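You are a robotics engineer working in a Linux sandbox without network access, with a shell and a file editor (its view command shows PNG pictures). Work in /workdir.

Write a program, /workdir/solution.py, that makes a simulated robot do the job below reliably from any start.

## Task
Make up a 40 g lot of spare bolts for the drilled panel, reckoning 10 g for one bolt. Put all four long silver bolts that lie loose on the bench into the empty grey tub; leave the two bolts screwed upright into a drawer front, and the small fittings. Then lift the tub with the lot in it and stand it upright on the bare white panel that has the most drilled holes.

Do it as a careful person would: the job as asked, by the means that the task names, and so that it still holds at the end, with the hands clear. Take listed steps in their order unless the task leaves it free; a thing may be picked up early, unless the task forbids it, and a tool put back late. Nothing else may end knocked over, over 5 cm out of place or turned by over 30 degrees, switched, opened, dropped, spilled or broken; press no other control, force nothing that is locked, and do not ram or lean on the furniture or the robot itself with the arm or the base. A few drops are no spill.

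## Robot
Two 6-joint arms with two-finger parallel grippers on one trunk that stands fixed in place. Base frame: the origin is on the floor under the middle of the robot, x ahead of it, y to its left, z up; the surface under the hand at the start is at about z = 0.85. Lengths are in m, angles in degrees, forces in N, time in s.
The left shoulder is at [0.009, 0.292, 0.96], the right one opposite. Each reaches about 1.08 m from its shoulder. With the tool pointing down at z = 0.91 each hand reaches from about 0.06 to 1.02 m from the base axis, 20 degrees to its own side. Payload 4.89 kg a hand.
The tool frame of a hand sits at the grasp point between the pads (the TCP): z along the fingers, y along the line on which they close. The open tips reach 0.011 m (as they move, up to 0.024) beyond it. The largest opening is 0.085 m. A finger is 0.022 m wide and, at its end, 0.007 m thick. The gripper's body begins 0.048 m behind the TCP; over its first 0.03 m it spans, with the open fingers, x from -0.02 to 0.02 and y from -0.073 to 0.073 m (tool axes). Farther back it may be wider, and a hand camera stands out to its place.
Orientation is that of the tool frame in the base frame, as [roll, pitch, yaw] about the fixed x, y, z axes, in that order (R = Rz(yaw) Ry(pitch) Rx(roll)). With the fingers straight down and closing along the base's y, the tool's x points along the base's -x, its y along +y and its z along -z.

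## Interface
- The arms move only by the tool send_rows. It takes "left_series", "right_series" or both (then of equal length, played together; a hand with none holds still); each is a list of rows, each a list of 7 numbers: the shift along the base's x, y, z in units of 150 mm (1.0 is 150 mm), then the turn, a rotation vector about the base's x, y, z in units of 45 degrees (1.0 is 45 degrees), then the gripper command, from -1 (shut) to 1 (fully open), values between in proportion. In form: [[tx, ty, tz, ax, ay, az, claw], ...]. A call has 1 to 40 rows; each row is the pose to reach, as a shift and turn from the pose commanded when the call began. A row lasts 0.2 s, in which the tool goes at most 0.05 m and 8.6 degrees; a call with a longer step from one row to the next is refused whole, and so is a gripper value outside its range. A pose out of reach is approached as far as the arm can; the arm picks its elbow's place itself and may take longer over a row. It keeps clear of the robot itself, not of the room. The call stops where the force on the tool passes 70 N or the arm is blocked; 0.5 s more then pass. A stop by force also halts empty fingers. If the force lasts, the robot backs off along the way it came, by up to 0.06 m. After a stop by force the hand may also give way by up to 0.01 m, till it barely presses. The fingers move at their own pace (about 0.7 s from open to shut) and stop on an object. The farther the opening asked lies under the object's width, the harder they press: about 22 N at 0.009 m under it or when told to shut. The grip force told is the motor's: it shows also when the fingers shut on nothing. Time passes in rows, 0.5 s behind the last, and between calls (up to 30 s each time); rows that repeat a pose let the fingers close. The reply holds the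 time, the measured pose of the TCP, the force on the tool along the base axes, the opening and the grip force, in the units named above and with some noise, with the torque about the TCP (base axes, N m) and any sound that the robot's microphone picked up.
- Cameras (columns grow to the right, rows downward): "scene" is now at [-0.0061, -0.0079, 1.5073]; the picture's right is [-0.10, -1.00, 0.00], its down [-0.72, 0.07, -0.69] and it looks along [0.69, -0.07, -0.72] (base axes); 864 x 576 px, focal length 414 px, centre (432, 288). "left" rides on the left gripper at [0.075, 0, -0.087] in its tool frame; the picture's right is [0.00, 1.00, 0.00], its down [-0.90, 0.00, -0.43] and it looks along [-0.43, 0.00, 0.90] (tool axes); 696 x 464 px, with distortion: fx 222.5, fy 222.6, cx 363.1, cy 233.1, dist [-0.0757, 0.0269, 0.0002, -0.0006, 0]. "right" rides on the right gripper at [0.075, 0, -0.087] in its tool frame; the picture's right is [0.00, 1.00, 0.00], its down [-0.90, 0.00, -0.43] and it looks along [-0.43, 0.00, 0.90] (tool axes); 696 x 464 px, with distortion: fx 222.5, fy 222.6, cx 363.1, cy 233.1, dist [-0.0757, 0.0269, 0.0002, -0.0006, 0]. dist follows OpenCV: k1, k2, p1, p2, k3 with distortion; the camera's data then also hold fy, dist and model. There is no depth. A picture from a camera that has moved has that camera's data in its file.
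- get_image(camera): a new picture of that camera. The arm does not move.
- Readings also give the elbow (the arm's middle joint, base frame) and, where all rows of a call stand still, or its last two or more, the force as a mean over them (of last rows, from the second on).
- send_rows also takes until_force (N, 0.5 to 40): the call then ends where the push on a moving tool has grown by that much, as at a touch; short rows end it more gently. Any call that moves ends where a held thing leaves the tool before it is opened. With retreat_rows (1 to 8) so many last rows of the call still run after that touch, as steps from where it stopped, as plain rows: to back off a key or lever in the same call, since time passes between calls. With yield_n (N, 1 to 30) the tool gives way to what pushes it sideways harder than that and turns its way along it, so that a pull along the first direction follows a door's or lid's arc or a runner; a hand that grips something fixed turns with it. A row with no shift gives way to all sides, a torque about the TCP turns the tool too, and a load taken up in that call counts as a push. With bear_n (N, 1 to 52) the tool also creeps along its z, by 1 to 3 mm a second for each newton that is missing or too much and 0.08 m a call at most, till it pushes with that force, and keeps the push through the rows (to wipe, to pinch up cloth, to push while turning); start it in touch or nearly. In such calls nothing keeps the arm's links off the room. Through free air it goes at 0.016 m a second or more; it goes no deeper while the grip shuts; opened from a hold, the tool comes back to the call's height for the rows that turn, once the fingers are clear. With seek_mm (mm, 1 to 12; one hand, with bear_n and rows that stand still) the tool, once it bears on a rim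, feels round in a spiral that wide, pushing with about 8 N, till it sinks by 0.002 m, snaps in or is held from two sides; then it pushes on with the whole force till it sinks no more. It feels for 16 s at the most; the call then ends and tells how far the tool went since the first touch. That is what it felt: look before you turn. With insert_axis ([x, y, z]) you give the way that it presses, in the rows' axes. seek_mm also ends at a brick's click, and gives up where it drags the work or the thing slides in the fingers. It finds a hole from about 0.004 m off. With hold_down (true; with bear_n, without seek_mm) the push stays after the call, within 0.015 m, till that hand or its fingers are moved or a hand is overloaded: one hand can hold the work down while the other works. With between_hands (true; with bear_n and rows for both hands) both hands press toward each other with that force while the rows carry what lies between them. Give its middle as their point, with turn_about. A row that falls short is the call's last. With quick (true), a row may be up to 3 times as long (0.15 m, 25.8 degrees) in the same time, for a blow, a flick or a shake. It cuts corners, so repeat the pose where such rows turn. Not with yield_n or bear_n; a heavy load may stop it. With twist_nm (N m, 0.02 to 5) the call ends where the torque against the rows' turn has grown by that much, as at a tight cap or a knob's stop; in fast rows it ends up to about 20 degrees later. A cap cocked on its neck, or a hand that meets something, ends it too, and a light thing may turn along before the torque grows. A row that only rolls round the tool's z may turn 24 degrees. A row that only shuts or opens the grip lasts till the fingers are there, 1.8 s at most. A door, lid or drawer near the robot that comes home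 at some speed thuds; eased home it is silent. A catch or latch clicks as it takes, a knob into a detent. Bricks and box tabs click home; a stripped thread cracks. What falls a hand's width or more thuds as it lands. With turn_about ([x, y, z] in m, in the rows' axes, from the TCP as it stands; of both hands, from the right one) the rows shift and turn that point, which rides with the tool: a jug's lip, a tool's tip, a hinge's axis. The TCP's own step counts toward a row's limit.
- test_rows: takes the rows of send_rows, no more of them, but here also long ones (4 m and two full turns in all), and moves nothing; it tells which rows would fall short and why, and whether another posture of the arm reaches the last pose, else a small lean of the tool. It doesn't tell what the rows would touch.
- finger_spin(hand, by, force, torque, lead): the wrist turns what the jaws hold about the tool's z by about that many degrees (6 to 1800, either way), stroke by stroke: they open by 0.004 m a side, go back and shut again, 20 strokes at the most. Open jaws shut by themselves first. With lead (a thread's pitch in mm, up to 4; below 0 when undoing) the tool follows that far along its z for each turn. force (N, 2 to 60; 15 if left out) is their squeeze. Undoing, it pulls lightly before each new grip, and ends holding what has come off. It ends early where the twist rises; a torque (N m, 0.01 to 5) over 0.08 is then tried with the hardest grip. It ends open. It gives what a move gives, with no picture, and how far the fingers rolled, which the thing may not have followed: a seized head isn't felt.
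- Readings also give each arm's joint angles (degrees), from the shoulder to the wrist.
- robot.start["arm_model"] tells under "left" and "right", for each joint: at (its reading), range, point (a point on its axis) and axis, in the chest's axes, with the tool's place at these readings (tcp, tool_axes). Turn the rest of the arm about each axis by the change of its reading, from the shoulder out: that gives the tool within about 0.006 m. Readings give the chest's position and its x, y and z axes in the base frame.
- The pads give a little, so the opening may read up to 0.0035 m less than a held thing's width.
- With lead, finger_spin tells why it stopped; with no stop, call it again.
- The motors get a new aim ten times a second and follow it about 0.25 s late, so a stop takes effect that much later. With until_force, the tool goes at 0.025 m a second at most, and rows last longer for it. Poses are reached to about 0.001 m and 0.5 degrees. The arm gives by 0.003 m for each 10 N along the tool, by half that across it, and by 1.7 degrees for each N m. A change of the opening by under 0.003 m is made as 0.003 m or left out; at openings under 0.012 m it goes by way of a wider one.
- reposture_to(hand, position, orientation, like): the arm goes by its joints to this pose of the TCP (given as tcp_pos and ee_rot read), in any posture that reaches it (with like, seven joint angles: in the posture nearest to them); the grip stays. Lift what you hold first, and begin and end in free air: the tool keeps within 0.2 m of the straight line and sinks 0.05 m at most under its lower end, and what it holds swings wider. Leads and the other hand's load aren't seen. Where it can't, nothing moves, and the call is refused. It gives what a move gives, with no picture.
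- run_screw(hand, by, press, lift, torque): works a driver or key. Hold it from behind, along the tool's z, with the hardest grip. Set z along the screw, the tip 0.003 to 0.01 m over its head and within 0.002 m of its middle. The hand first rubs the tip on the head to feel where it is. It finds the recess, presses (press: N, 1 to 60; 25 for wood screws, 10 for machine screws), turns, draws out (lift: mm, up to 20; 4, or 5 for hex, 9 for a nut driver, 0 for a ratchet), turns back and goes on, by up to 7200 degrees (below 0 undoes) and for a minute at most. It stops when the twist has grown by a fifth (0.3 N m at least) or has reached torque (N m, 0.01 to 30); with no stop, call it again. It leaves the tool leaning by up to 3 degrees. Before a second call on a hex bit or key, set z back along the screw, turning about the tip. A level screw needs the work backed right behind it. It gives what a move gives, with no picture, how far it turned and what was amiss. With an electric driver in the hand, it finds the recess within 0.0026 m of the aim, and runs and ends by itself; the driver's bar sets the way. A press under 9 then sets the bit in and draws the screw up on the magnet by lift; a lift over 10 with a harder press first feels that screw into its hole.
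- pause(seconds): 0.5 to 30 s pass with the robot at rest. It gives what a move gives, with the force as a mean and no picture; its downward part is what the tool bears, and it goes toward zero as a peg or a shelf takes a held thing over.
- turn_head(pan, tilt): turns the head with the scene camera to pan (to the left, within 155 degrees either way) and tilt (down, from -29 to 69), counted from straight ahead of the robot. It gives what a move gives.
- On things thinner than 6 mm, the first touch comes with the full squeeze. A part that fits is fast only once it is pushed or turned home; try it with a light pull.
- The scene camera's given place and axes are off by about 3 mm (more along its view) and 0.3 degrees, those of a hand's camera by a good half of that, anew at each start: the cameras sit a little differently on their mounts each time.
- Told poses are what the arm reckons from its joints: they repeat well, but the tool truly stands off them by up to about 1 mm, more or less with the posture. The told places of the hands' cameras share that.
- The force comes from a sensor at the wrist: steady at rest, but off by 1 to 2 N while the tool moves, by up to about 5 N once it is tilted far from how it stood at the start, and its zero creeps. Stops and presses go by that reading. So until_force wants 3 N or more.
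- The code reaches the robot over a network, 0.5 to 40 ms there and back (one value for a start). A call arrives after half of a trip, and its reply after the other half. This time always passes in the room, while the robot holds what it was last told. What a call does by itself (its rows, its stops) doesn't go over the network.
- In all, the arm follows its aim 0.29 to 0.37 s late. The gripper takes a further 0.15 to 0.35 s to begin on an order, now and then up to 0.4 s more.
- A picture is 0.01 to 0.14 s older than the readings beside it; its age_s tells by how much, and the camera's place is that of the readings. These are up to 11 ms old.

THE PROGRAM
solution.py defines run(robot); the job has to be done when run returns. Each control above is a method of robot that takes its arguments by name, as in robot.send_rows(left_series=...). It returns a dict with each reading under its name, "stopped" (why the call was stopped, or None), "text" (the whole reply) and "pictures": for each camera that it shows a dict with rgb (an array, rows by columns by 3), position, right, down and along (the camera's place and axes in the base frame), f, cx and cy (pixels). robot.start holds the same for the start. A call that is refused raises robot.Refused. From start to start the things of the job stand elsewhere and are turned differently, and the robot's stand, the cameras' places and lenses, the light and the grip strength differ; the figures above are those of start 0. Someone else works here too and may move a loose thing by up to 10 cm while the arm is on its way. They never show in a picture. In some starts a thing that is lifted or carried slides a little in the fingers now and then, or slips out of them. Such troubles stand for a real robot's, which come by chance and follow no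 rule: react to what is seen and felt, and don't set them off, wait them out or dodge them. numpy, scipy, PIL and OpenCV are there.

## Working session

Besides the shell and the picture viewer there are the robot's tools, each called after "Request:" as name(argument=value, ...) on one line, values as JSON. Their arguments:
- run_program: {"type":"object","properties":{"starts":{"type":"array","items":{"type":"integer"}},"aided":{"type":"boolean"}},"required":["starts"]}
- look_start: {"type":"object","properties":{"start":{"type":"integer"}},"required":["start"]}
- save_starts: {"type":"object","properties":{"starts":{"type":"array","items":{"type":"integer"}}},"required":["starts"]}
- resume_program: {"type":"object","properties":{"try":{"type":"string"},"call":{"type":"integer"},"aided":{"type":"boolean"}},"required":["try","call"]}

Start 0 reads:
time_s: 0.0
left_tcp_pos: [0.459, 0.1186, 1.1867]
left_ee_rot: [-180.0, 0.0, 179.9]
left_force: [0.0, 0.0, 0.0]
left_moment: [0.0, 0.0, 0.0]
left_grip_width: 0.0851
left_grasp_force: 0.1
left_joint angles: [21.5, -1.1, 0.0, 84.6, 83.5, 90.0, 21.4]
left_elbow: [0.0501, 0.416, 1.3849]
right_tcp_pos: [0.5454, -0.2974, 1.1853]
right_ee_rot: [180.0, 0.0, 179.9]
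right_force: [0.0, 0.0, 0.0]
right_moment: [0.0, 0.0, 0.0]
right_grip_width: 0.0851
right_grasp_force: 0.0
right_joint angles: [-1.3, -0.9, 0.0, 84.7, 83.8, 90.0, -1.3]
right_elbow: [0.0533, -0.4129, 1.3851]
chest position: [0.0001, -0.0001, 0.9601]
chest axes: [[1.0, -0.0004, 0.0], [0.0004, 1.0, 0.0], [0.0, 0.0, 1.0]]
head pan, tilt: [-5.6, 46.2]
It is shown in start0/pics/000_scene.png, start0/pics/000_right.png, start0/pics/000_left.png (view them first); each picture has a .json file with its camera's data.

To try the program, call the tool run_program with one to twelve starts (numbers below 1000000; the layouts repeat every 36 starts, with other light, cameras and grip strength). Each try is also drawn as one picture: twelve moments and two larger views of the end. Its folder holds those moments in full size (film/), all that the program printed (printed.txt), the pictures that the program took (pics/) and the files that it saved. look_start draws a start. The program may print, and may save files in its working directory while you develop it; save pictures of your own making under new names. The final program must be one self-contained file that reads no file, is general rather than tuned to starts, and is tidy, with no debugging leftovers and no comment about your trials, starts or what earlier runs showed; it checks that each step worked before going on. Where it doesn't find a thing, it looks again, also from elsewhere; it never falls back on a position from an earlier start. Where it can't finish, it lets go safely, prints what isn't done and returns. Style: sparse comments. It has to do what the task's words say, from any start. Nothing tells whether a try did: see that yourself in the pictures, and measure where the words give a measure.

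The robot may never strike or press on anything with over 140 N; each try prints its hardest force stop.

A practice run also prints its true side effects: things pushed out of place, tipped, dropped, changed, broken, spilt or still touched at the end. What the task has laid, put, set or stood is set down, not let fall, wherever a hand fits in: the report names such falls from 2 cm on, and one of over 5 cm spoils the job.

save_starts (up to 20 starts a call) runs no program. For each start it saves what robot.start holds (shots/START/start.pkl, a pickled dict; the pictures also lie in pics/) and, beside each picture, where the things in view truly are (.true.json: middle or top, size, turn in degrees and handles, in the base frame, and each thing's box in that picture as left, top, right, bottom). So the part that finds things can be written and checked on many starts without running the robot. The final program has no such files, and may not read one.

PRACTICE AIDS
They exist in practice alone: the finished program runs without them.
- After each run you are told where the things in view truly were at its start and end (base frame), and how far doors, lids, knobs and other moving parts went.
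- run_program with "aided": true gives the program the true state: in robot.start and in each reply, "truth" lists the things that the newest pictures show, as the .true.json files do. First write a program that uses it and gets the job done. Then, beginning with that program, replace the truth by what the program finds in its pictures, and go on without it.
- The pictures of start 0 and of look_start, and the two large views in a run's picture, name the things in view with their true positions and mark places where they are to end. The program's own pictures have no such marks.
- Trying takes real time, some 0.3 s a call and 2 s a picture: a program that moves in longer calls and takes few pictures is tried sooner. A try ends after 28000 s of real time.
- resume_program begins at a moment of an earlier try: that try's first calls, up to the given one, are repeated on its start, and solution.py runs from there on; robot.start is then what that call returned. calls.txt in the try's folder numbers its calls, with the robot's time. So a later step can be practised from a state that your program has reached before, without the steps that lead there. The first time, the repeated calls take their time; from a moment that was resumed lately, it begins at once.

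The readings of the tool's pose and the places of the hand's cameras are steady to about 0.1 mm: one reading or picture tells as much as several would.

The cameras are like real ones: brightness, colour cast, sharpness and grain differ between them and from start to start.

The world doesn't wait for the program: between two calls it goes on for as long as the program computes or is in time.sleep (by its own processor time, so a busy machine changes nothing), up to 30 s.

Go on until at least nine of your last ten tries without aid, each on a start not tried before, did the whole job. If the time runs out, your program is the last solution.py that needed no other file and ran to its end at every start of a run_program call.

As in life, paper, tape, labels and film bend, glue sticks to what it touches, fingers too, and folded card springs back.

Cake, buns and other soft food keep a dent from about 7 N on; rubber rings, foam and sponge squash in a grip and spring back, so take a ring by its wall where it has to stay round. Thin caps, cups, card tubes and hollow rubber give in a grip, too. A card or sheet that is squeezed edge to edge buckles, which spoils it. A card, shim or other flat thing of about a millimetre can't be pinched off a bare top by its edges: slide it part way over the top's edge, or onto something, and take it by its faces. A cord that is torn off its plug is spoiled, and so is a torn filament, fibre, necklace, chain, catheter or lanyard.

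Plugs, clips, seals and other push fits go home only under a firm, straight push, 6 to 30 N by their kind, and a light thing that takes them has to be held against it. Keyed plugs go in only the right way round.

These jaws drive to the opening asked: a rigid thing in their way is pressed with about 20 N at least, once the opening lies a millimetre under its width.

```bash
cd /workdir; ls -laR . | head -50; cat start0/pics/*.json; nproc; free -g; python3 -c "import cv2, scipy, numpy, sys; print(cv2.__version__, scipy.__version__, numpy.__version__, sys.version)"
```

```text
.:
total 16
drwxr-xr-x  4 agent agent 4096 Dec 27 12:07 .
drwxr-xr-x 22 root  root  4096 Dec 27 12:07 ..
drwxr-xr-x  2 agent agent 4096 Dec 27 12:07 pics
drwxr-xr-x  3 agent agent 4096 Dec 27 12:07 start0

./pics:
total 8
drwxr-xr-x 2 agent agent 4096 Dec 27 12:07 .
drwxr-xr-x 4 agent agent 4096 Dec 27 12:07 ..

./start0:
total 12
drwxr-xr-x 3 agent agent 4096 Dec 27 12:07 .
drwxr-xr-x 4 agent agent 4096 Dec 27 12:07 ..
drwxr-xr-x 2 agent agent 4096 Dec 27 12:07 pics

./start0/pics:
total 1544
drwxr-xr-x 2 agent agent   4096 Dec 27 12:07 .
drwxr-xr-x 3 agent agent   4096 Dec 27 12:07 ..
-rw-r--r-- 1 agent agent    274 Jan  1  1970 000_left.json
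-rw-r--r-- 1 agent agent 423139 Jan  1  1970 000_left.png
-rw-r--r-- 1 agent agent    273 Jan  1  1970 000_right.json
-rw-r--r-- 1 agent agent 373091 Jan  1  1970 000_right.png
-rw-r--r-- 1 agent agent    200 Jan  1  1970 000_scene.json
-rw-r--r-- 1 agent agent 753946 Jan  1  1970 000_scene.png
{"position": [0.3836, 0.1184, 1.2748], "right": [0.0016, 1.0, 0.0014], "down": [0.9028, -0.0021, 0.4302], "along": [0.4302, 0.0006, -0.9028], "f": 222.5, "cx": 363.1, "cy": 233.1, "fy": 222.6, "dist": [-0.0757, 0.0269, 0.0002, -0.0006, 0], "model": "radial", "age_s": 0.039}{"position": [0.4701, -0.297, 1.273], "right": [0.0011, 1.0, 0.0009], "down": [0.9027, -0.0014, 0.4302], "along": [0.4302, 0.0004, -0.9027], "f": 222.5, "cx": 363.1, "cy": 233.1, "fy": 222.6, "dist": [-0.0757, 0.0269, 0.0002, -0.0006, 0], "model": "radial", "age_s": 0.029}{"position": [-0.0061, -0.0079, 1.5073], "right": [-0.0988, -0.9951, 0.0], "down": [-0.7187, 0.0713, -0.6917], "along": [0.6883, -0.0683, -0.7222], "f": 413.8, "cx": 432.0, "cy": 288.0, "age_s": 0.04}2
               total        used        free      shared  buff/cache   available
Mem:               3           0           3           0           0           3
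Swap:              0           0           0
4.12.0 1.16.1 2.3.5 3.13.15 (main, Aug  5 2026, 12:25:43) [GCC 15.3.0]
```

View /workdir/start0/pics/000_scene.png

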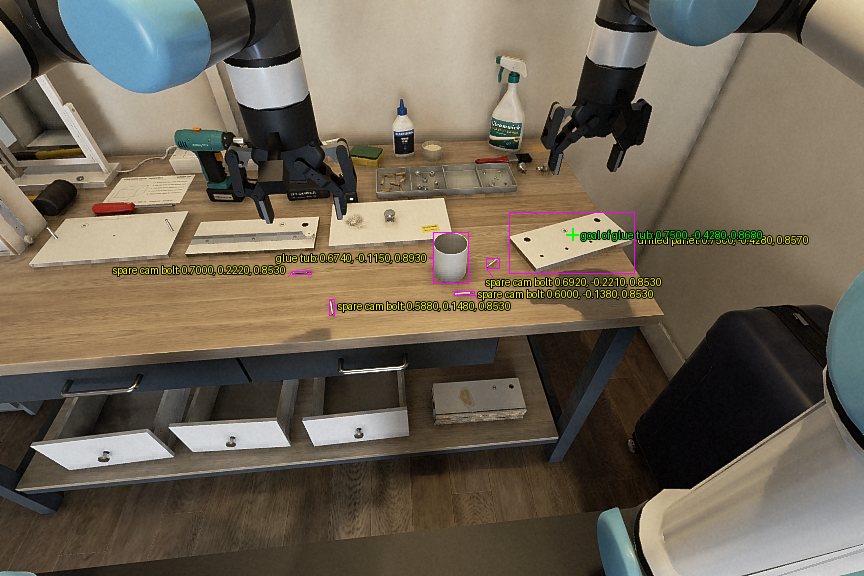

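View /workdir/start0/pics/000_right.png

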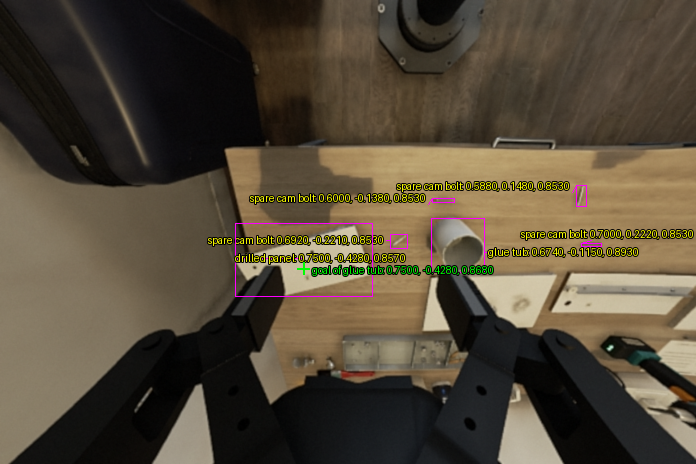

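View /workdir/start0/pics/000_left.png

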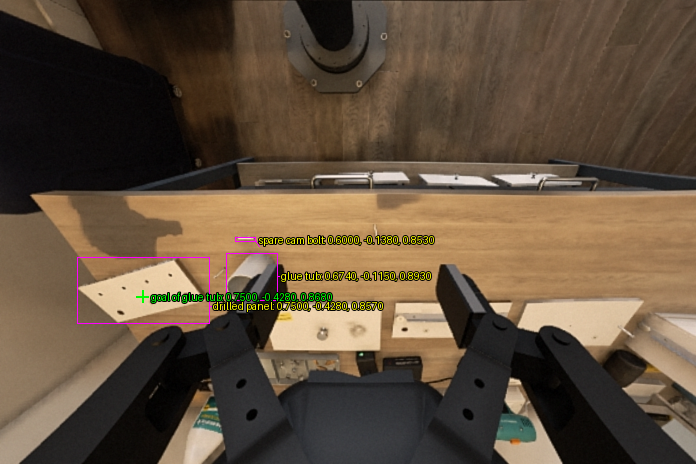

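Request:
save_starts(starts=[0,1,2,3,4,5,6,7,8,9,10,11,12,13,14,15,16,17,18,19])

```text
shots/0: start.pkl, pics/000_scene.true.json, pics/000_right.true.json, pics/000_left.true.json
shots/1: start.pkl, pics/000_scene.true.json, pics/000_right.true.json, pics/000_left.true.json
shots/2: start.pkl, pics/000_scene.true.json, pics/000_right.true.json, pics/000_left.true.json
shots/3: start.pkl, pics/000_scene.true.json, pics/000_right.true.json, pics/000_left.true.json
shots/4: start.pkl, pics/000_scene.true.json, pics/000_right.true.json, pics/000_left.true.json
shots/5: start.pkl, pics/000_scene.true.json, pics/000_right.true.json, pics/000_left.true.json
shots/6: start.pkl, pics/000_scene.true.json, pics/000_right.true.json, pics/000_left.true.json
shots/7: start.pkl, pics/000_scene.true.json, pics/000_right.true.json, pics/000_left.true.json
shots/8: start.pkl, pics/000_scene.true.json, pics/000_right.true.json, pics/000_left.true.json
shots/9: start.pkl, pics/000_scene.true.json, pics/000_right.true.json, pics/000_left.true.json
shots/10: start.pkl, pics/000_scene.true.json, pics/000_right.true.json, pics/000_left.true.json
shots/11: start.pkl, pics/000_scene.true.json, pics/000_right.true.json, pics/000_left.true.json
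shots/12: start.pkl, pics/000_scene.true.json, pics/000_right.true.json, pics/000_left.true.json
shots/13: start.pkl, pics/000_scene.true.json, pics/000_right.true.json, pics/000_left.true.json
shots/14: start.pkl, pics/000_scene.true.json, pics/000_right.true.json, pics/000_left.true.json
shots/15: start.pkl, pics/000_scene.true.json, pics/000_right.true.json, pics/000_left.true.json
shots/16: start.pkl, pics/000_scene.true.json, pics/000_right.true.json, pics/000_left.true.json
shots/17: start.pkl, pics/000_scene.true.json, pics/000_right.true.json, pics/000_left.true.json
shots/18: start.pkl, pics/000_scene.true.json, pics/000_right.true.json, pics/000_left.true.json
shots/19: start.pkl, pics/000_scene.true.json, pics/000_right.true.json, pics/000_left.true.json
```

Request:
look_start(start=1)

```text
time_s: 0.0
left_tcp_pos: [0.4245, 0.5072, 1.1581]
left_ee_rot: [-180.0, 0.0, -180.0]
left_force: [0.0, 0.0, 0.0]
left_moment: [0.0, 0.0, 0.0]
left_grip_width: 0.0851
left_grasp_force: 0.1
left_joint angles: [-34.3, -19.2, 0.0, 103.5, 84.3, 90.0, -34.3]
left_elbow: [-0.0519, 0.335, 1.3609]
right_tcp_pos: [0.3867, 0.0296, 1.234]
right_ee_rot: [180.0, -0.1, -179.9]
right_force: [0.0, 0.0, 0.0]
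right_moment: [0.0, 0.0, 0.0]
right_grip_width: 0.0851
right_grasp_force: 0.1
right_joint angles: [40.0, 8.0, 0.0, 67.9, 75.9, 90.0, 40.0]
right_elbow: [0.101, -0.377, 1.3812]
chest position: [-0.0, 0.0, 0.96]
chest axes: [[1.0, 0.0002, 0.0], [-0.0002, 1.0, 0.0], [0.0, 0.0, 1.0]]
head pan, tilt: [24.8, 50.7]
pictures: runs/002_start1/pics/000_scene.png, runs/002_start1/pics/000_right.png, runs/002_start1/pics/000_left.png
```

View /workdir/runs/002_start1/pics/000_scene.png

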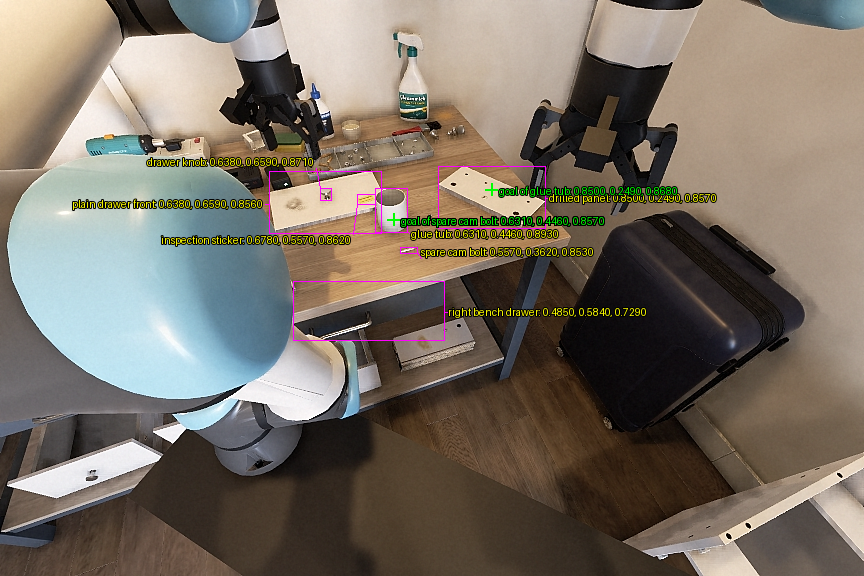

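```bash
cd /workdir; ls shots/0 shots/0/pics; cat shots/0/pics/000_scene.true.json; echo; python3 -c "
import pickle
s=pickle.load(open('shots/0/start.pkl','rb'))
for k,v in s.items():
    if k=='pictures':
        for c,p in v.items(): print(c,{a:(b if a!='rgb' else b.shape) for a,b in p.items()})
    else: print(k,repr(v))
"
```

```text
shots/0:
pics
start.pkl

shots/0/pics:
000_left.json
000_left.png
000_left.true.json
000_right.json
000_right.png
000_right.true.json
000_scene.json
000_scene.png
000_scene.true.json
{"time_s": 0.0, "things": [{"name": "spare cam bolt", "centre": [0.6, -0.138, 0.853], "size": [0.006, 0.006, 0.043], "yaw": 180.0, "tilt": 90, "foot_top_z": [0.849, 0.857], "box": [454, 291, 474, 295]}, {"name": "glue tub", "centre": [0.674, -0.115, 0.893], "size": [0.076, 0.075, 0.085], "yaw": -8.0, "tilt": 0, "foot_top_z": [0.85, 0.935], "box": [433, 232, 468, 283]}, {"name": "spare cam bolt", "centre": [0.692, -0.221, 0.853], "size": [0.006, 0.006, 0.043], "yaw": -140.0, "tilt": 90, "foot_top_z": [0.849, 0.857], "box": [486, 258, 499, 268]}, {"name": "spare cam bolt", "centre": [0.588, 0.148, 0.853], "size": [0.006, 0.006, 0.043], "yaw": -80.0, "tilt": 90, "foot_top_z": [0.849, 0.857], "box": [329, 299, 334, 315]}, {"name": "spare cam bolt", "centre": [0.7, 0.222, 0.853], "size": [0.006, 0.006, 0.043], "yaw": 180.0, "tilt": 90, "foot_top_z": [0.849, 0.857], "box": [292, 271, 311, 274]}, {"name": "drilled panel", "centre": [0.75, -0.428, 0.857], "size": [0.28, 0.125, 0.015], "yaw": 107.0, "tilt": 0, "foot_top_z": [0.85, 0.865], "box": [509, 212, 634, 273]}]}
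stopped None
text 'time_s: 0.0\nleft_tcp_pos: [0.459, 0.1186, 1.1867]\nleft_ee_rot: [-180.0, 0.0, 179.9]\nleft_force: [0.0, 0.0, 0.0]\nleft_moment: [0.0, 0.0, 0.0]\nleft_grip_width: 0.0851\nleft_grasp_force: 0.1\nleft_joint angles: [21.5, -1.1, 0.0, 84.6, 83.5, 90.0, 21.4]\nleft_elbow: [0.0501, 0.416, 1.3849]\nright_tcp_pos: [0.5454, -0.2974, 1.1853]\nright_ee_rot: [180.0, 0.0, 179.9]\nright_force: [0.0, 0.0, 0.0]\nright_moment: [0.0, 0.0, 0.0]\nright_grip_width: 0.0851\nright_grasp_force: 0.0\nright_joint angles: [-1.3, -0.9, 0.0, 84.7, 83.8, 90.0, -1.3]\nright_elbow: [0.0533, -0.4129, 1.3851]\nchest position: [0.0001, -0.0001, 0.9601]\nchest axes: [[1.0, -0.0004, 0.0], [0.0004, 1.0, 0.0], [0.0, 0.0, 1.0]]\nhead pan, tilt: [-5.6, 46.2]'
time_s 0.0
left_tcp_pos [0.459, 0.1186, 1.1867]
left_ee_rot [-180.0, 0.0, 179.9]
left_force [0.0, 0.0, 0.0]
left_moment [0.0, 0.0, 0.0]
left_grip_width 0.0851
left_grasp_force 0.1
left_joint angles [21.5, -1.1, 0.0, 84.6, 83.5, 90.0, 21.4]
left_elbow [0.0501, 0.416, 1.3849]
right_tcp_pos [0.5454, -0.2974, 1.1853]
right_ee_rot [180.0, 0.0, 179.9]
right_force [0.0, 0.0, 0.0]
right_moment [0.0, 0.0, 0.0]
right_grip_width 0.0851
right_grasp_force 0.0
right_joint angles [-1.3, -0.9, 0.0, 84.7, 83.8, 90.0, -1.3]
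right_elbow [0.0533, -0.4129, 1.3851]
chest position [0.0001, -0.0001, 0.9601]
chest axes [[1.0, -0.0004, 0.0], [0.0004, 1.0, 0.0], [0.0, 0.0, 1.0]]
head pan, tilt [-5.6, 46.2]
scene {'position': array([-0.0061, -0.0079,  1.5073]), 'right': array([-0.0988, -0.9951,  0.    ]), 'down': array([-0.7187,  0.0713, -0.6917]), 'along': array([ 0.6883, -0.0683, -0.7222]), 'f': 413.8, 'cx': 432.0, 'cy': 288.0, 'age_s': 0.04, 'rgb': (576, 864, 3)}
right {'position': array([ 0.4701, -0.297 ,  1.273 ]), 'right': array([1.1e-03, 1.0e+00, 9.0e-04]), 'down': array([ 0.9027, -0.0014,  0.4302]), 'along': array([ 4.302e-01,  4.000e-04, -9.027e-01]), 'f': 222.5, 'cx': 363.1, 'cy': 233.1, 'fy': 222.6, 'dist': array([-0.0757,  0.0269,  0.0002, -0.0006,  0.    ]), 'model': 'radial', 'age_s': 0.029, 'rgb': (464, 696, 3)}
left {'position': array([0.3836, 0.1184, 1.2748]), 'right': array([0.0016, 1.    , 0.0014]), 'down': array([ 0.9028, -0.0021,  0.4302]), 'along': array([ 4.302e-01,  6.000e-04, -9.028e-01]), 'f': 222.5, 'cx': 363.1, 'cy': 233.1, 'fy': 222.6, 'dist': array([-0.0757,  0.0269,  0.0002, -0.0006,  0.    ]), 'model': 'radial', 'age_s': 0.039, 'rgb': (464, 696, 3)}
arm_model {'left': {'at': [21.5, -1.06, 0.0, 84.63, 83.53, 90.02, 21.44], 'range': [[-170.0, 170.0], [-95.0, 112.0], [0.0, 0.0], [2.0, 164.0], [-66.0, 273.0], [-170.0, 170.0], [-175.0, 175.0]], 'point': [[0.06, 0.42, 0.0], [0.0094, 0.2916, 0.0], [0.0094, 0.2916, 0.0], [0.0501, 0.4164, 0.4249], [0.4125, 0.2736, 0.4688], [0.366, 0.1554, 0.4688], [0.459, 0.1188, 0.3688]], 'axis': [[0.0, 0.0, -1.0], [0.3665, 0.9304, 0.0], [0.0, 0.0, 0.0], [0.3665, 0.9304, 0.0], [-0.3665, -0.9304, 0.0], [0.9304, -0.3665, -0.0006], [0.0005, -0.0006, 1.0]], 'slides': [False, False, False, False, False, False, False], 'tcp': [0.4589, 0.1189, 0.2267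], 'tool_axes': [[-1.0, 0.0011, 0.0005], [0.0011, 1.0, 0.0006], [-0.0005, 0.0006, -1.0]]}, 'right': {'at': [-1.3, -0.94, 0.0, 84.74, 83.76, 90.0, -1.27], 'range': [[-170.0, 170.0], [-95.0, 112.0], [0.0, 0.0], [2.0, 164.0], [-66.0, 273.0], [-170.0, 170.0], [-175.0, 175.0]], 'point': [[0.06, -0.42, 0.0], [0.0631, -0.282, 0.0], [0.0631, -0.282, 0.0], [0.0532, -0.4128, 0.4249], [0.4428, -0.4217, 0.4673], [0.4457, -0.2948, 0.4673], [0.5456, -0.297, 0.3673]], 'axis': [[0.0, 0.0, 1.0], [0.0228, 0.9997, 0.0], [0.0, 0.0, 0.0], [0.0228, 0.9997, 0.0], [-0.0228, -0.9997, 0.0], [-0.9997, 0.0228, 0.0005], [-0.0005, 0.0, -1.0]], 'slides': [False, False, False, False, False, False, False], 'tcp': [0.5455, -0.297, 0.2252], 'tool_axes': [[-1.0, 0.0006, 0.0005], [0.0006, 1.0, 0.0], [-0.0005, 0.0, -1.0]]}}
```

```bash
cd /workdir; mkdir -p dev; cat > dev/sheet.py <<'E'
import sys, cv2, numpy as np
def sheet(paths, out, cols=3, w=640, labels=None):
    ims=[]
    for i,p in enumerate(paths):
        im=cv2.imread(p) if isinstance(p,str) else p
        im=cv2.resize(im,(w,int(im.shape[0]*w/im.shape[1])),interpolation=cv2.INTER_AREA)
        cv2.putText(im,labels[i] if labels else str(i),(5,20),0,0.6,(0,255,255),2)
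        ims.append(im)
    h=max(i.shape[0] for i in ims)
    ims=[np.pad(i,((0,h-i.shape[0]),(0,0),(0,0))) for i in ims]
    while len(ims)%cols: ims.append(np.zeros_like(ims[0]))
    cv2.imwrite(out,np.vstack([np.hstack(ims[i:i+cols]) for i in range(0,len(ims),cols)]))
E
python3 -c "
import sys; sys.path.insert(0,'dev')
from sheet import *
sheet([f'shots/{i}/pics/000_scene.png' for i in range(2,11)],'dev/s1.png',labels=[str(i) for i in range(2,11)])
sheet([f'shots/{i}/pics/000_scene.png' for i in range(11,20)],'dev/s2.png',labels=[str(i) for i in range(11,20)])
"
python3 - <<'E'
import json,pickle
for i in range(20):
    s=pickle.load(open(f'/workdir/shots/{i}/start.pkl','rb'))
    th={}
    for c in ['scene','left','right']:
        for t in json.load(open(f'/workdir/shots/{i}/pics/000_{c}.true.json'))['things']:
            th[(t['name'],tuple(t['centre']))]=t
    print(i,'L',s['left_tcp_pos'],s['left_ee_rot'],'R',s['right_tcp_pos'],s['head pan, tilt'],s['chest position'])
    for k,t in sorted(th.items()): print('    ',t['name'],t['centre'],t['size'],t['yaw'],t['tilt'])
E
```

```text
0 L [0.459, 0.1186, 1.1867] [-180.0, 0.0, 179.9] R [0.5454, -0.2974, 1.1853] [-5.6, 46.2] [0.0001, -0.0001, 0.9601]
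     drilled panel [0.75, -0.428, 0.857] [0.28, 0.125, 0.015] 107.0 0
     glue tub [0.674, -0.115, 0.893] [0.076, 0.075, 0.085] -8.0 0
     spare cam bolt [0.588, 0.148, 0.853] [0.006, 0.006, 0.043] -80.0 90
     spare cam bolt [0.6, -0.138, 0.853] [0.006, 0.006, 0.043] 180.0 90
     spare cam bolt [0.692, -0.221, 0.853] [0.006, 0.006, 0.043] -140.0 90
     spare cam bolt [0.7, 0.222, 0.853] [0.006, 0.006, 0.043] 180.0 90
1 L [0.4245, 0.5072, 1.1581] [-180.0, 0.0, -180.0] R [0.3867, 0.0296, 1.234] [24.8, 50.7] [-0.0, 0.0, 0.96]
     drawer knob [0.638, 0.659, 0.871] [0.03, 0.03, 0.036] -44.0 0
     drilled panel [0.85, 0.249, 0.857] [0.28, 0.125, 0.015] -104.0 0
     glue tub [0.631, 0.446, 0.893] [0.076, 0.075, 0.085] 30.0 0
     inspection sticker [0.678, 0.557, 0.862] [0.045, 0.028, 0.0] -38.0 0
     plain drawer front [0.638, 0.659, 0.856] [0.304, 0.174, 0.012] -44.0 0Traceback (most recent call last):
  File "<stdin>", line 9, in <module>
KeyError: 'size'
```

View /workdir/dev/s1.png

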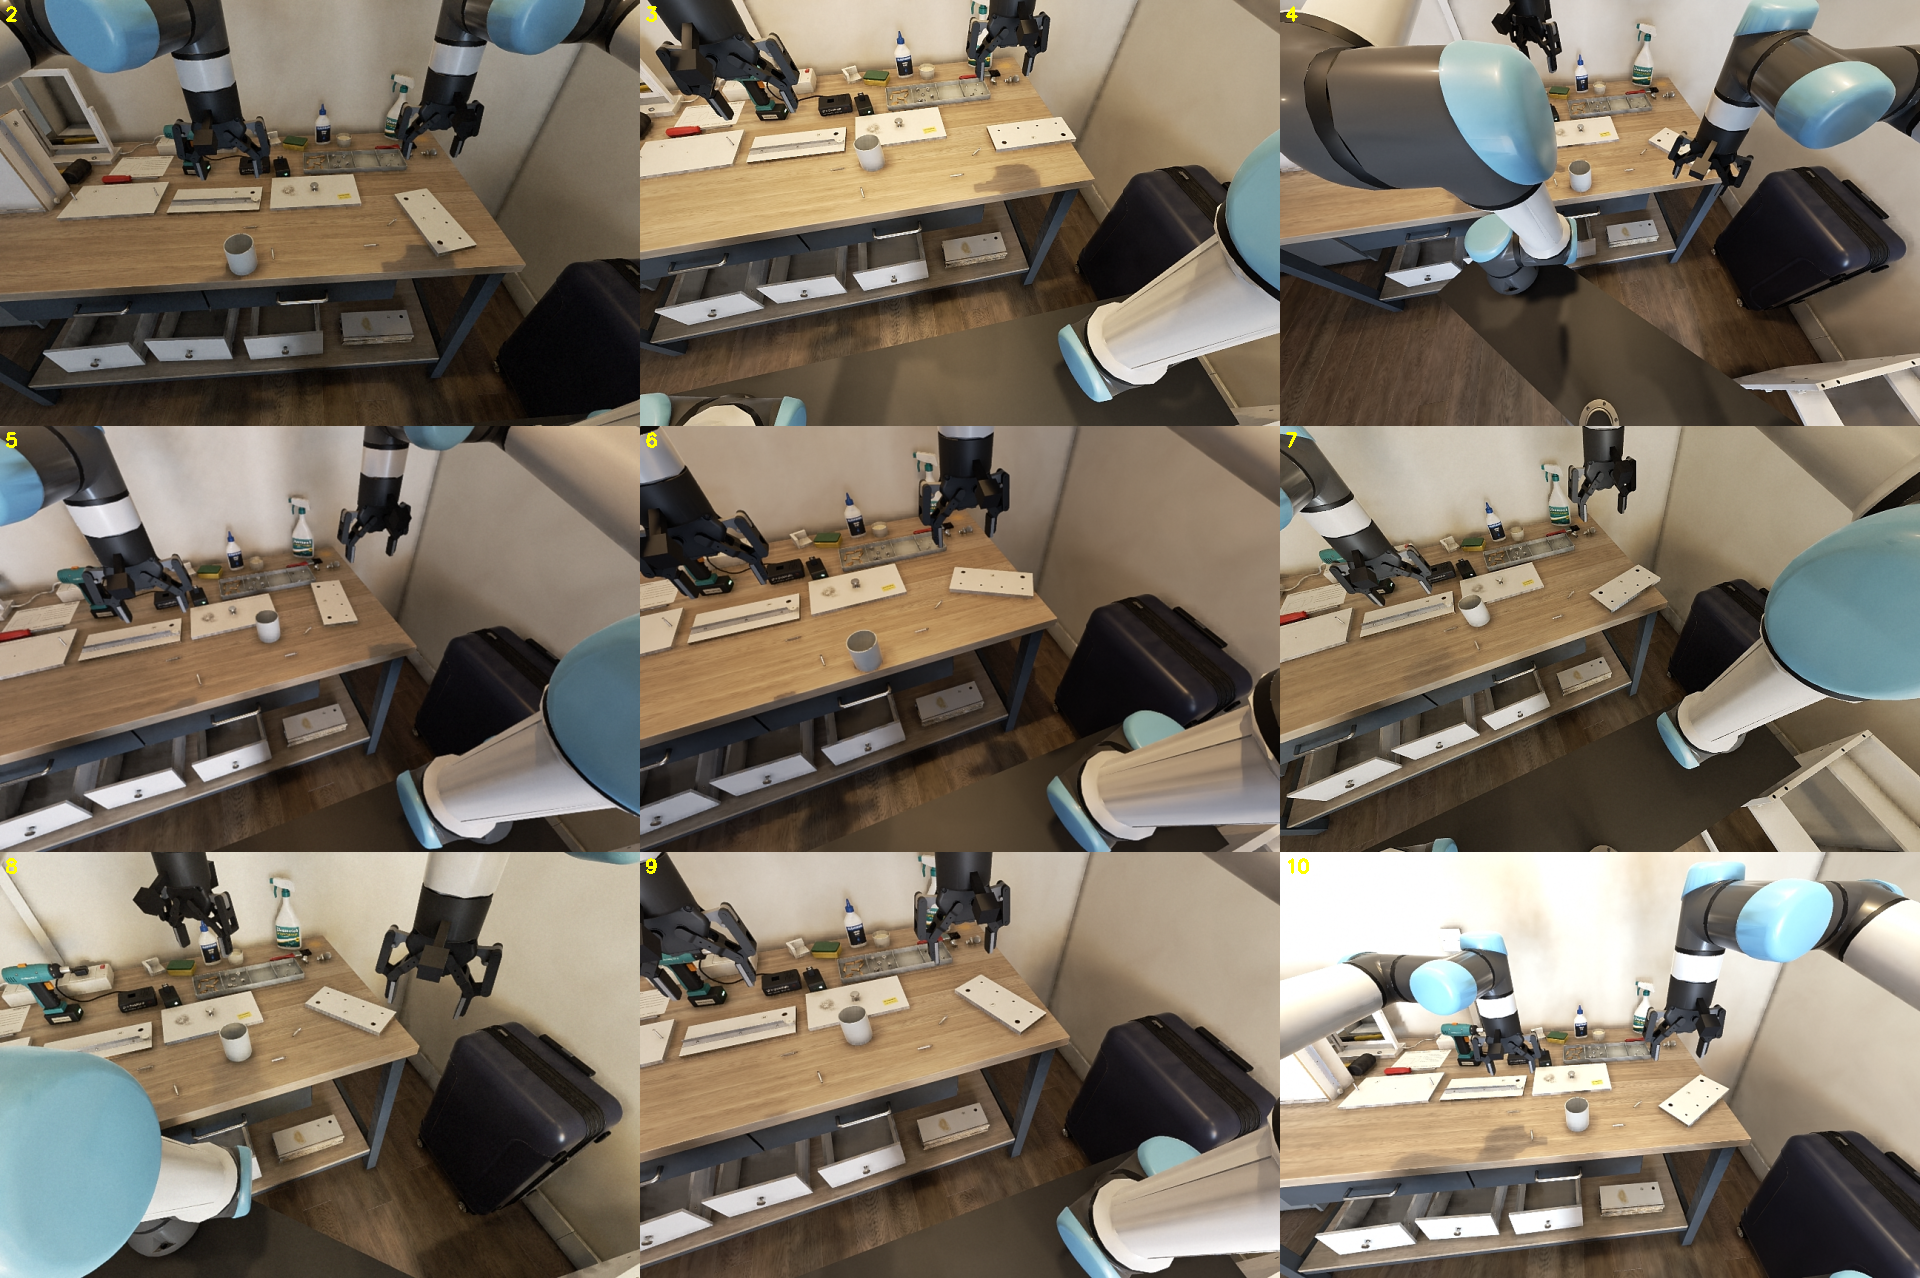

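View /workdir/dev/s2.png

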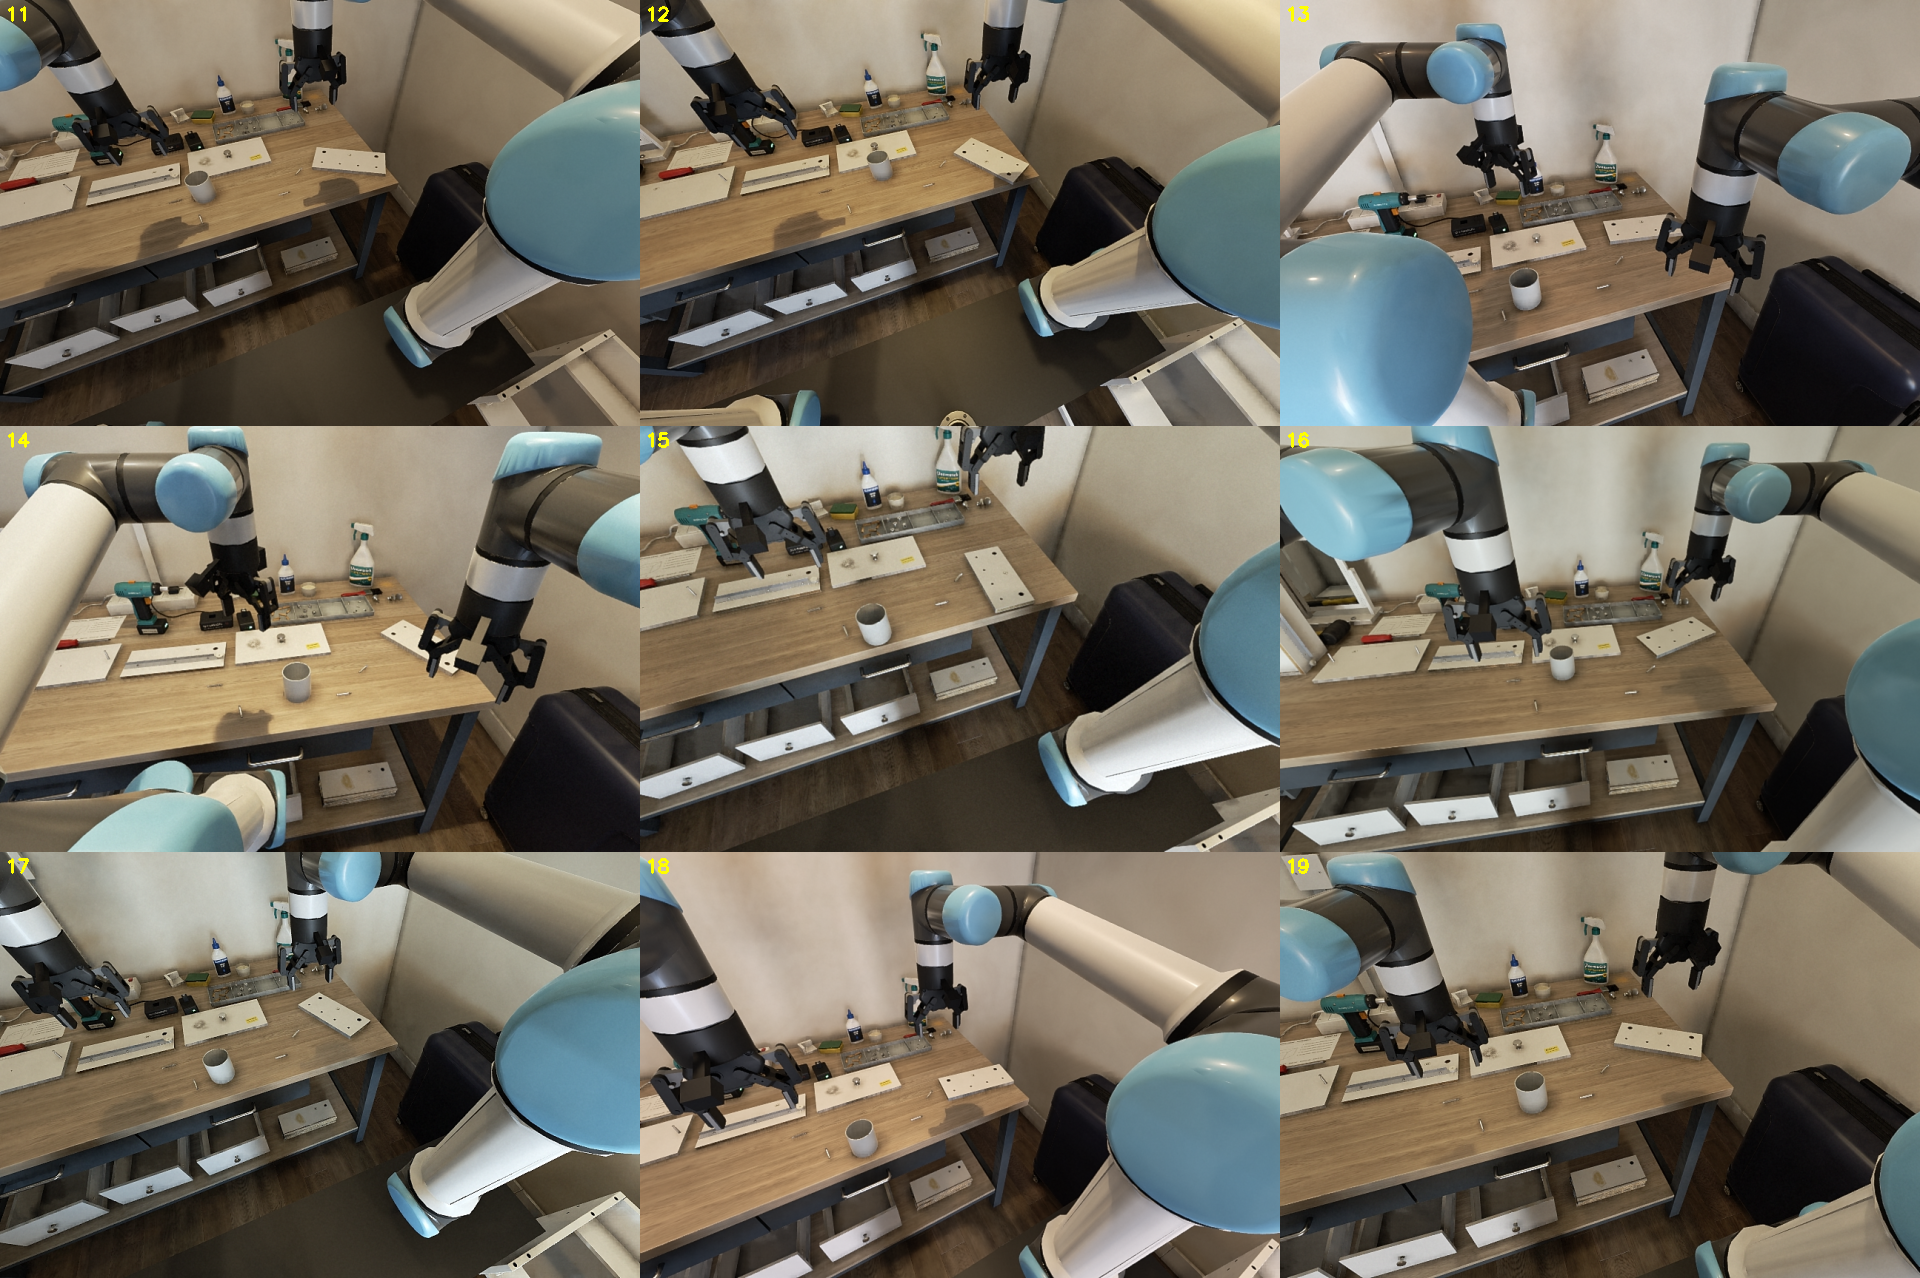

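```bash
cd /workdir; python3 - <<'E'
import json,pickle
for i in range(20):
    s=pickle.load(open(f'/workdir/shots/{i}/start.pkl','rb'))
    th={}
    for c in ['scene','left','right']:
        for t in json.load(open(f'/workdir/shots/{i}/pics/000_{c}.true.json'))['things']:
            th[(t['name'],tuple(t.get('centre',[0])))]=t
    print(i,'L',s['left_tcp_pos'],'R',s['right_tcp_pos'],s['head pan, tilt'],'f',s['pictures']['scene']['f'],s['pictures']['left']['f'],s['pictures']['scene']['position'])
    print('    ',' | '.join(f"{t['name'].split()[-1]} {t.get('centre')} {t.get('yaw')}" for k,t in sorted(th.items()) if t['name'] in('spare cam bolt','glue tub','drilled panel')))
    o=[t for k,t in th.items() if t['name'] not in('spare cam bolt','glue tub','drilled panel')]
    if o: print('     other:',[ (t['name'],t.get('centre'),t.get('size')) for t in o])
E
```

```text
0 L [0.459, 0.1186, 1.1867] R [0.5454, -0.2974, 1.1853] [-5.6, 46.2] f 413.8 222.5 [-0.0061 -0.0079  1.5073]
     panel [0.75, -0.428, 0.857] 107.0 | tub [0.674, -0.115, 0.893] -8.0 | bolt [0.588, 0.148, 0.853] -80.0 | bolt [0.6, -0.138, 0.853] 180.0 | bolt [0.692, -0.221, 0.853] -140.0 | bolt [0.7, 0.222, 0.853] 180.0
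1 L [0.4245, 0.5072, 1.1581] R [0.3867, 0.0296, 1.234] [24.8, 50.7] f 368.8 222.5 [-0.0168  0.032   1.5012]
     panel [0.85, 0.249, 0.857] -104.0 | tub [0.631, 0.446, 0.893] 30.0 | bolt [0.347, 0.556, 0.853] -35.0 | bolt [0.373, 0.687, 0.853] -135.0 | bolt [0.557, 0.362, 0.853] -135.0
     other: [('drawer knob', [0.638, 0.659, 0.871], [0.03, 0.03, 0.036]), ('side panel runner roller', [0.462, 0.765, 0.868], None), ('inspection sticker', [0.678, 0.557, 0.862], [0.045, 0.028, 0.0]), ('plain drawer front', [0.638, 0.659, 0.856], [0.304, 0.174, 0.012]), ('right bench drawer', [0.485, 0.584, 0.729], None)]
2 L [0.4581, 0.1254, 1.2189] R [0.5033, -0.2469, 1.2154] [-3.4, 41.1] f 414.7 222.5 [-0.0019 -0.005   1.5146]
     panel [0.695, -0.397, 0.857] -168.0 | tub [0.554, 0.175, 0.893] -104.0 | bolt [0.588, 0.098, 0.853] -80.0 | bolt [0.6, -0.188, 0.853] 180.0 | bolt [0.692, -0.271, 0.853] -140.0 | bolt [0.7, 0.172, 0.853] 180.0
3 L [0.4292, 0.2009, 1.2409] R [0.5179, -0.2148, 1.2088] [-11.7, 53.3] f 391.1 222.5 [-0.0137 -0.015   1.4978]
     panel [0.739, -0.424, 0.857] -90.0 | tub [0.707, 0.113, 0.893] -134.0 | bolt [0.588, 0.148, 0.853] -80.0 | bolt [0.6, -0.138, 0.853] 180.0 | bolt [0.692, -0.221, 0.853] -140.0 | bolt [0.7, 0.222, 0.853] 180.0
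4 L [0.4367, 0.5507, 1.2292] R [0.3822, 0.0673, 1.1254] [34.3, 54.4] f 322.1 222.5 [-0.0259  0.041   1.4964]
     panel [0.82, 0.199, 0.857] -100.0 | tub [0.427, 0.436, 0.893] -170.0 | bolt [0.382, 0.52, 0.853] -35.0 | bolt [0.409, 0.652, 0.853] -135.0 | bolt [0.593, 0.327, 0.853] -135.0
     other: [('side panel runner roller', [0.497, 0.73, 0.868], None), ('drawer knob', [0.673, 0.624, 0.871], [0.03, 0.03, 0.036]), ('plain drawer front', [0.673, 0.624, 0.856], [0.304, 0.174, 0.012])]
5 L [0.4572, 0.1271, 1.2031] R [0.4709, -0.3043, 1.238] [-18.8, 43.6] f 374.7 222.5 [-0.008  -0.0266  1.511 ]
     panel [0.823, -0.365, 0.857] 172.0 | tub [0.714, -0.09, 0.893] 12.0 | bolt [0.588, 0.148, 0.853] -80.0 | bolt [0.6, -0.138, 0.853] -180.0 | bolt [0.692, -0.221, 0.853] -140.0 | bolt [0.7, 0.222, 0.853] -180.0
6 L [0.4437, 0.1679, 1.2277] R [0.4283, -0.2034, 1.2395] [-20.6, 48.2] f 401.5 222.5 [-0.0124 -0.0276  1.5046]
     panel [0.73, -0.428, 0.857] 61.0 | tub [0.542, 0.029, 0.893] -89.0 | bolt [0.588, 0.148, 0.853] -80.0 | bolt [0.6, -0.138, 0.853] 180.0 | bolt [0.692, -0.221, 0.853] -140.0 | bolt [0.7, 0.222, 0.853] 180.0
7 L [0.526, 0.1954, 1.1468] R [0.494, -0.2655, 1.2465] [-24.2, 52.0] f 328.3 222.5 [-0.0175 -0.0308  1.4995]
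     panel [0.639, -0.438, 0.857] 107.0 | tub [0.709, 0.124, 0.893] -74.0 | bolt [0.588, 0.148, 0.853] -80.0 | bolt [0.6, -0.138, 0.853] 180.0 | bolt [0.692, -0.221, 0.853] -140.0 | bolt [0.7, 0.222, 0.853] 180.0
     other: [('side panel runner roller', [0.818, 0.214, 0.868], None), ('drawer runner', [0.821, 0.35, 0.867], [0.296, 0.02, 0.01])]
8 L [0.3992, 0.4404, 1.2423] R [0.3846, 0.0468, 1.2429] [23.7, 46.8] f 427.5 222.5 [-0.0129  0.0321  1.5066]
     panel [0.82, 0.291, 0.857] -99.0 | tub [0.498, 0.519, 0.893] 47.0 | bolt [0.311, 0.591, 0.853] -35.0 | bolt [0.338, 0.723, 0.853] -135.0 | bolt [0.522, 0.397, 0.853] -135.0 | bolt [0.646, 0.404, 0.853] -95.0
9 L [0.4417, 0.1722, 1.2458] R [0.4357, -0.188, 1.2299] [-19.6, 49.7] f 428.4 222.5 [-0.0132 -0.0259  1.5026]
     panel [0.708, -0.412, 0.857] -156.0 | tub [0.707, 0.03, 0.893] -48.0 | bolt [0.588, 0.148, 0.853] -80.0 | bolt [0.6, -0.138, 0.853] -180.0 | bolt [0.692, -0.221, 0.853] -140.0 | bolt [0.7, 0.222, 0.853] -180.0
10 L [0.5409, 0.147, 1.1491] R [0.425, -0.2092, 1.2455] [-5.9, 35.0] f 356.7 222.5 [ 0.0016 -0.0091  1.5239]
     panel [0.697, -0.44, 0.857] 126.0 | tub [0.624, -0.001, 0.893] 74.0 | bolt [0.588, 0.148, 0.853] -80.0 | bolt [0.6, -0.138, 0.853] 180.0 | bolt [0.692, -0.221, 0.853] -140.0 | bolt [0.7, 0.222, 0.853] 180.0
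     other: [('side panel runner roller', [0.818, 0.214, 0.868], None), ('drawer knob', [0.867, 0.015, 0.871], [0.03, 0.03, 0.036])]
11 L [0.534, 0.1699, 1.1589] R [0.5139, -0.224, 1.212] [-21.4, 51.0] f 339.7 222.5 [-0.0152 -0.0277  1.5008]
     panel [0.672, -0.426, 0.857] 61.0 | tub [0.693, 0.124, 0.893] -80.0 | bolt [0.588, 0.148, 0.853] -80.0 | bolt [0.6, -0.138, 0.853] 180.0 | bolt [0.692, -0.221, 0.853] -140.0 | bolt [0.7, 0.222, 0.853] 180.0
     other: [('side panel runner roller', [0.818, 0.214, 0.868], None)]
12 L [0.5242, 0.1972, 1.1922] R [0.4735, -0.2998, 1.2055] [-20.3, 52.9] f 323.9 222.5 [-0.0164 -0.0257  1.4983]
     panel [0.646, -0.408, 0.857] -148.0 | tub [0.719, 0.011, 0.893] -98.0 | bolt [0.588, 0.148, 0.853] -80.0 | bolt [0.6, -0.138, 0.853] -180.0 | bolt [0.7, 0.222, 0.853] -180.0
     other: [('side panel runner roller', [0.818, 0.214, 0.868], None)]
13 L [0.4421, 0.4829, 1.2159] R [0.3837, 0.0597, 1.1835] [26.6, 32.2] f 428.4 222.5 [-0.006   0.04    1.5282]
     panel [0.916, 0.323, 0.857] 128.0 | tub [0.453, 0.496, 0.893] 53.0 | bolt [0.382, 0.521, 0.853] -35.0 | bolt [0.409, 0.652, 0.853] -135.0 | bolt [0.592, 0.327, 0.853] -135.0 | bolt [0.716, 0.334, 0.853] -95.0
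     other: [('side panel runner roller', [0.497, 0.73, 0.868], None), ('drawer knob', [0.673, 0.624, 0.871], [0.03, 0.03, 0.036]), ('inspection sticker', [0.713, 0.522, 0.862], [0.045, 0.028, 0.0])]
14 L [0.3298, 0.4534, 1.1951] R [0.3815, 0.0693, 1.1975] [34.7, 36.5] f 441.1 222.5 [-0.0143  0.0496  1.5216]
     panel [0.897, 0.255, 0.857] -105.0 | tub [0.486, 0.472, 0.893] 52.0 | bolt [0.347, 0.556, 0.853] -35.0 | bolt [0.373, 0.687, 0.853] -135.0 | bolt [0.557, 0.362, 0.853] -135.0 | bolt [0.681, 0.369, 0.853] -95.0
15 L [0.4621, 0.1076, 1.177] R [0.4867, -0.2787, 1.2402] [-19.6, 52.5] f 403.0 222.5 [-0.0157 -0.0251  1.4989]
     panel [0.65, -0.387, 0.857] -1.0 | tub [0.545, 0.015, 0.893] 162.0 | bolt [0.588, 0.098, 0.853] -80.0 | bolt [0.6, -0.188, 0.853] 180.0 | bolt [0.692, -0.271, 0.853] -140.0 | bolt [0.7, 0.172, 0.853] 180.0
16 L [0.3779, 0.0871, 1.2242] R [0.5665, -0.3096, 1.187] [-7.7, 37.0] f 403.2 222.5 [ 1.0000e-04 -1.1700e-02  1.5209e+00]
     panel [0.854, -0.415, 0.857] 112.0 | tub [0.719, 0.014, 0.893] -86.0 | bolt [0.588, 0.098, 0.853] -80.0 | bolt [0.6, -0.188, 0.853] 180.0 | bolt [0.692, -0.271, 0.853] -140.0 | bolt [0.7, 0.172, 0.853] 180.0
     other: [('inspection sticker', [0.823, -0.136, 0.862], [0.045, 0.028, 0.0])]
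17 L [0.5182, 0.2142, 1.1925] R [0.514, -0.2229, 1.17] [-22.2, 48.9] f 347.8 222.5 [-0.0138 -0.0294  1.5036]
     panel [0.742, -0.397, 0.857] 24.0 | tub [0.595, 0.061, 0.893] -100.0 | bolt [0.588, 0.148, 0.853] -80.0 | bolt [0.6, -0.138, 0.853] 180.0 | bolt [0.692, -0.221, 0.853] -140.0 | bolt [0.7, 0.222, 0.853] 180.0
     other: [('side panel runner roller', [0.818, 0.214, 0.868], None)]
18 L [0.3733, 0.1057, 1.2394] R [0.5034, -0.2453, 1.2333] [-27.1, 36.2] f 345.3 222.5 [-0.0083 -0.0399  1.5221]
     panel [0.676, -0.466, 0.857] 84.0 | tub [0.56, -0.007, 0.893] 141.0 | bolt [0.588, 0.098, 0.853] -80.0 | bolt [0.6, -0.188, 0.853] -180.0 | bolt [0.7, 0.172, 0.853] -180.0
19 L [0.4659, 0.0892, 1.1565] R [0.4636, -0.3156, 1.2359] [-18.3, 41.2] f 442.4 222.5 [-0.006  -0.0265  1.5145]
     panel [0.767, -0.488, 0.857] 56.0 | tub [0.621, -0.042, 0.893] 110.0 | bolt [0.588, 0.098, 0.853] -80.0 | bolt [0.6, -0.188, 0.853] -180.0 | bolt [0.692, -0.271, 0.853] -140.0 | bolt [0.7, 0.172, 0.853] -180.0
```

```bash
cd /workdir; python3 -c "
import cv2
im=cv2.imread('shots/0/pics/000_scene.png')[130:340,0:680]
cv2.imwrite('dev/z.png',cv2.resize(im,None,fx=2.8,fy=2.8,interpolation=cv2.INTER_CUBIC))"
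```

```text
(no output)
```

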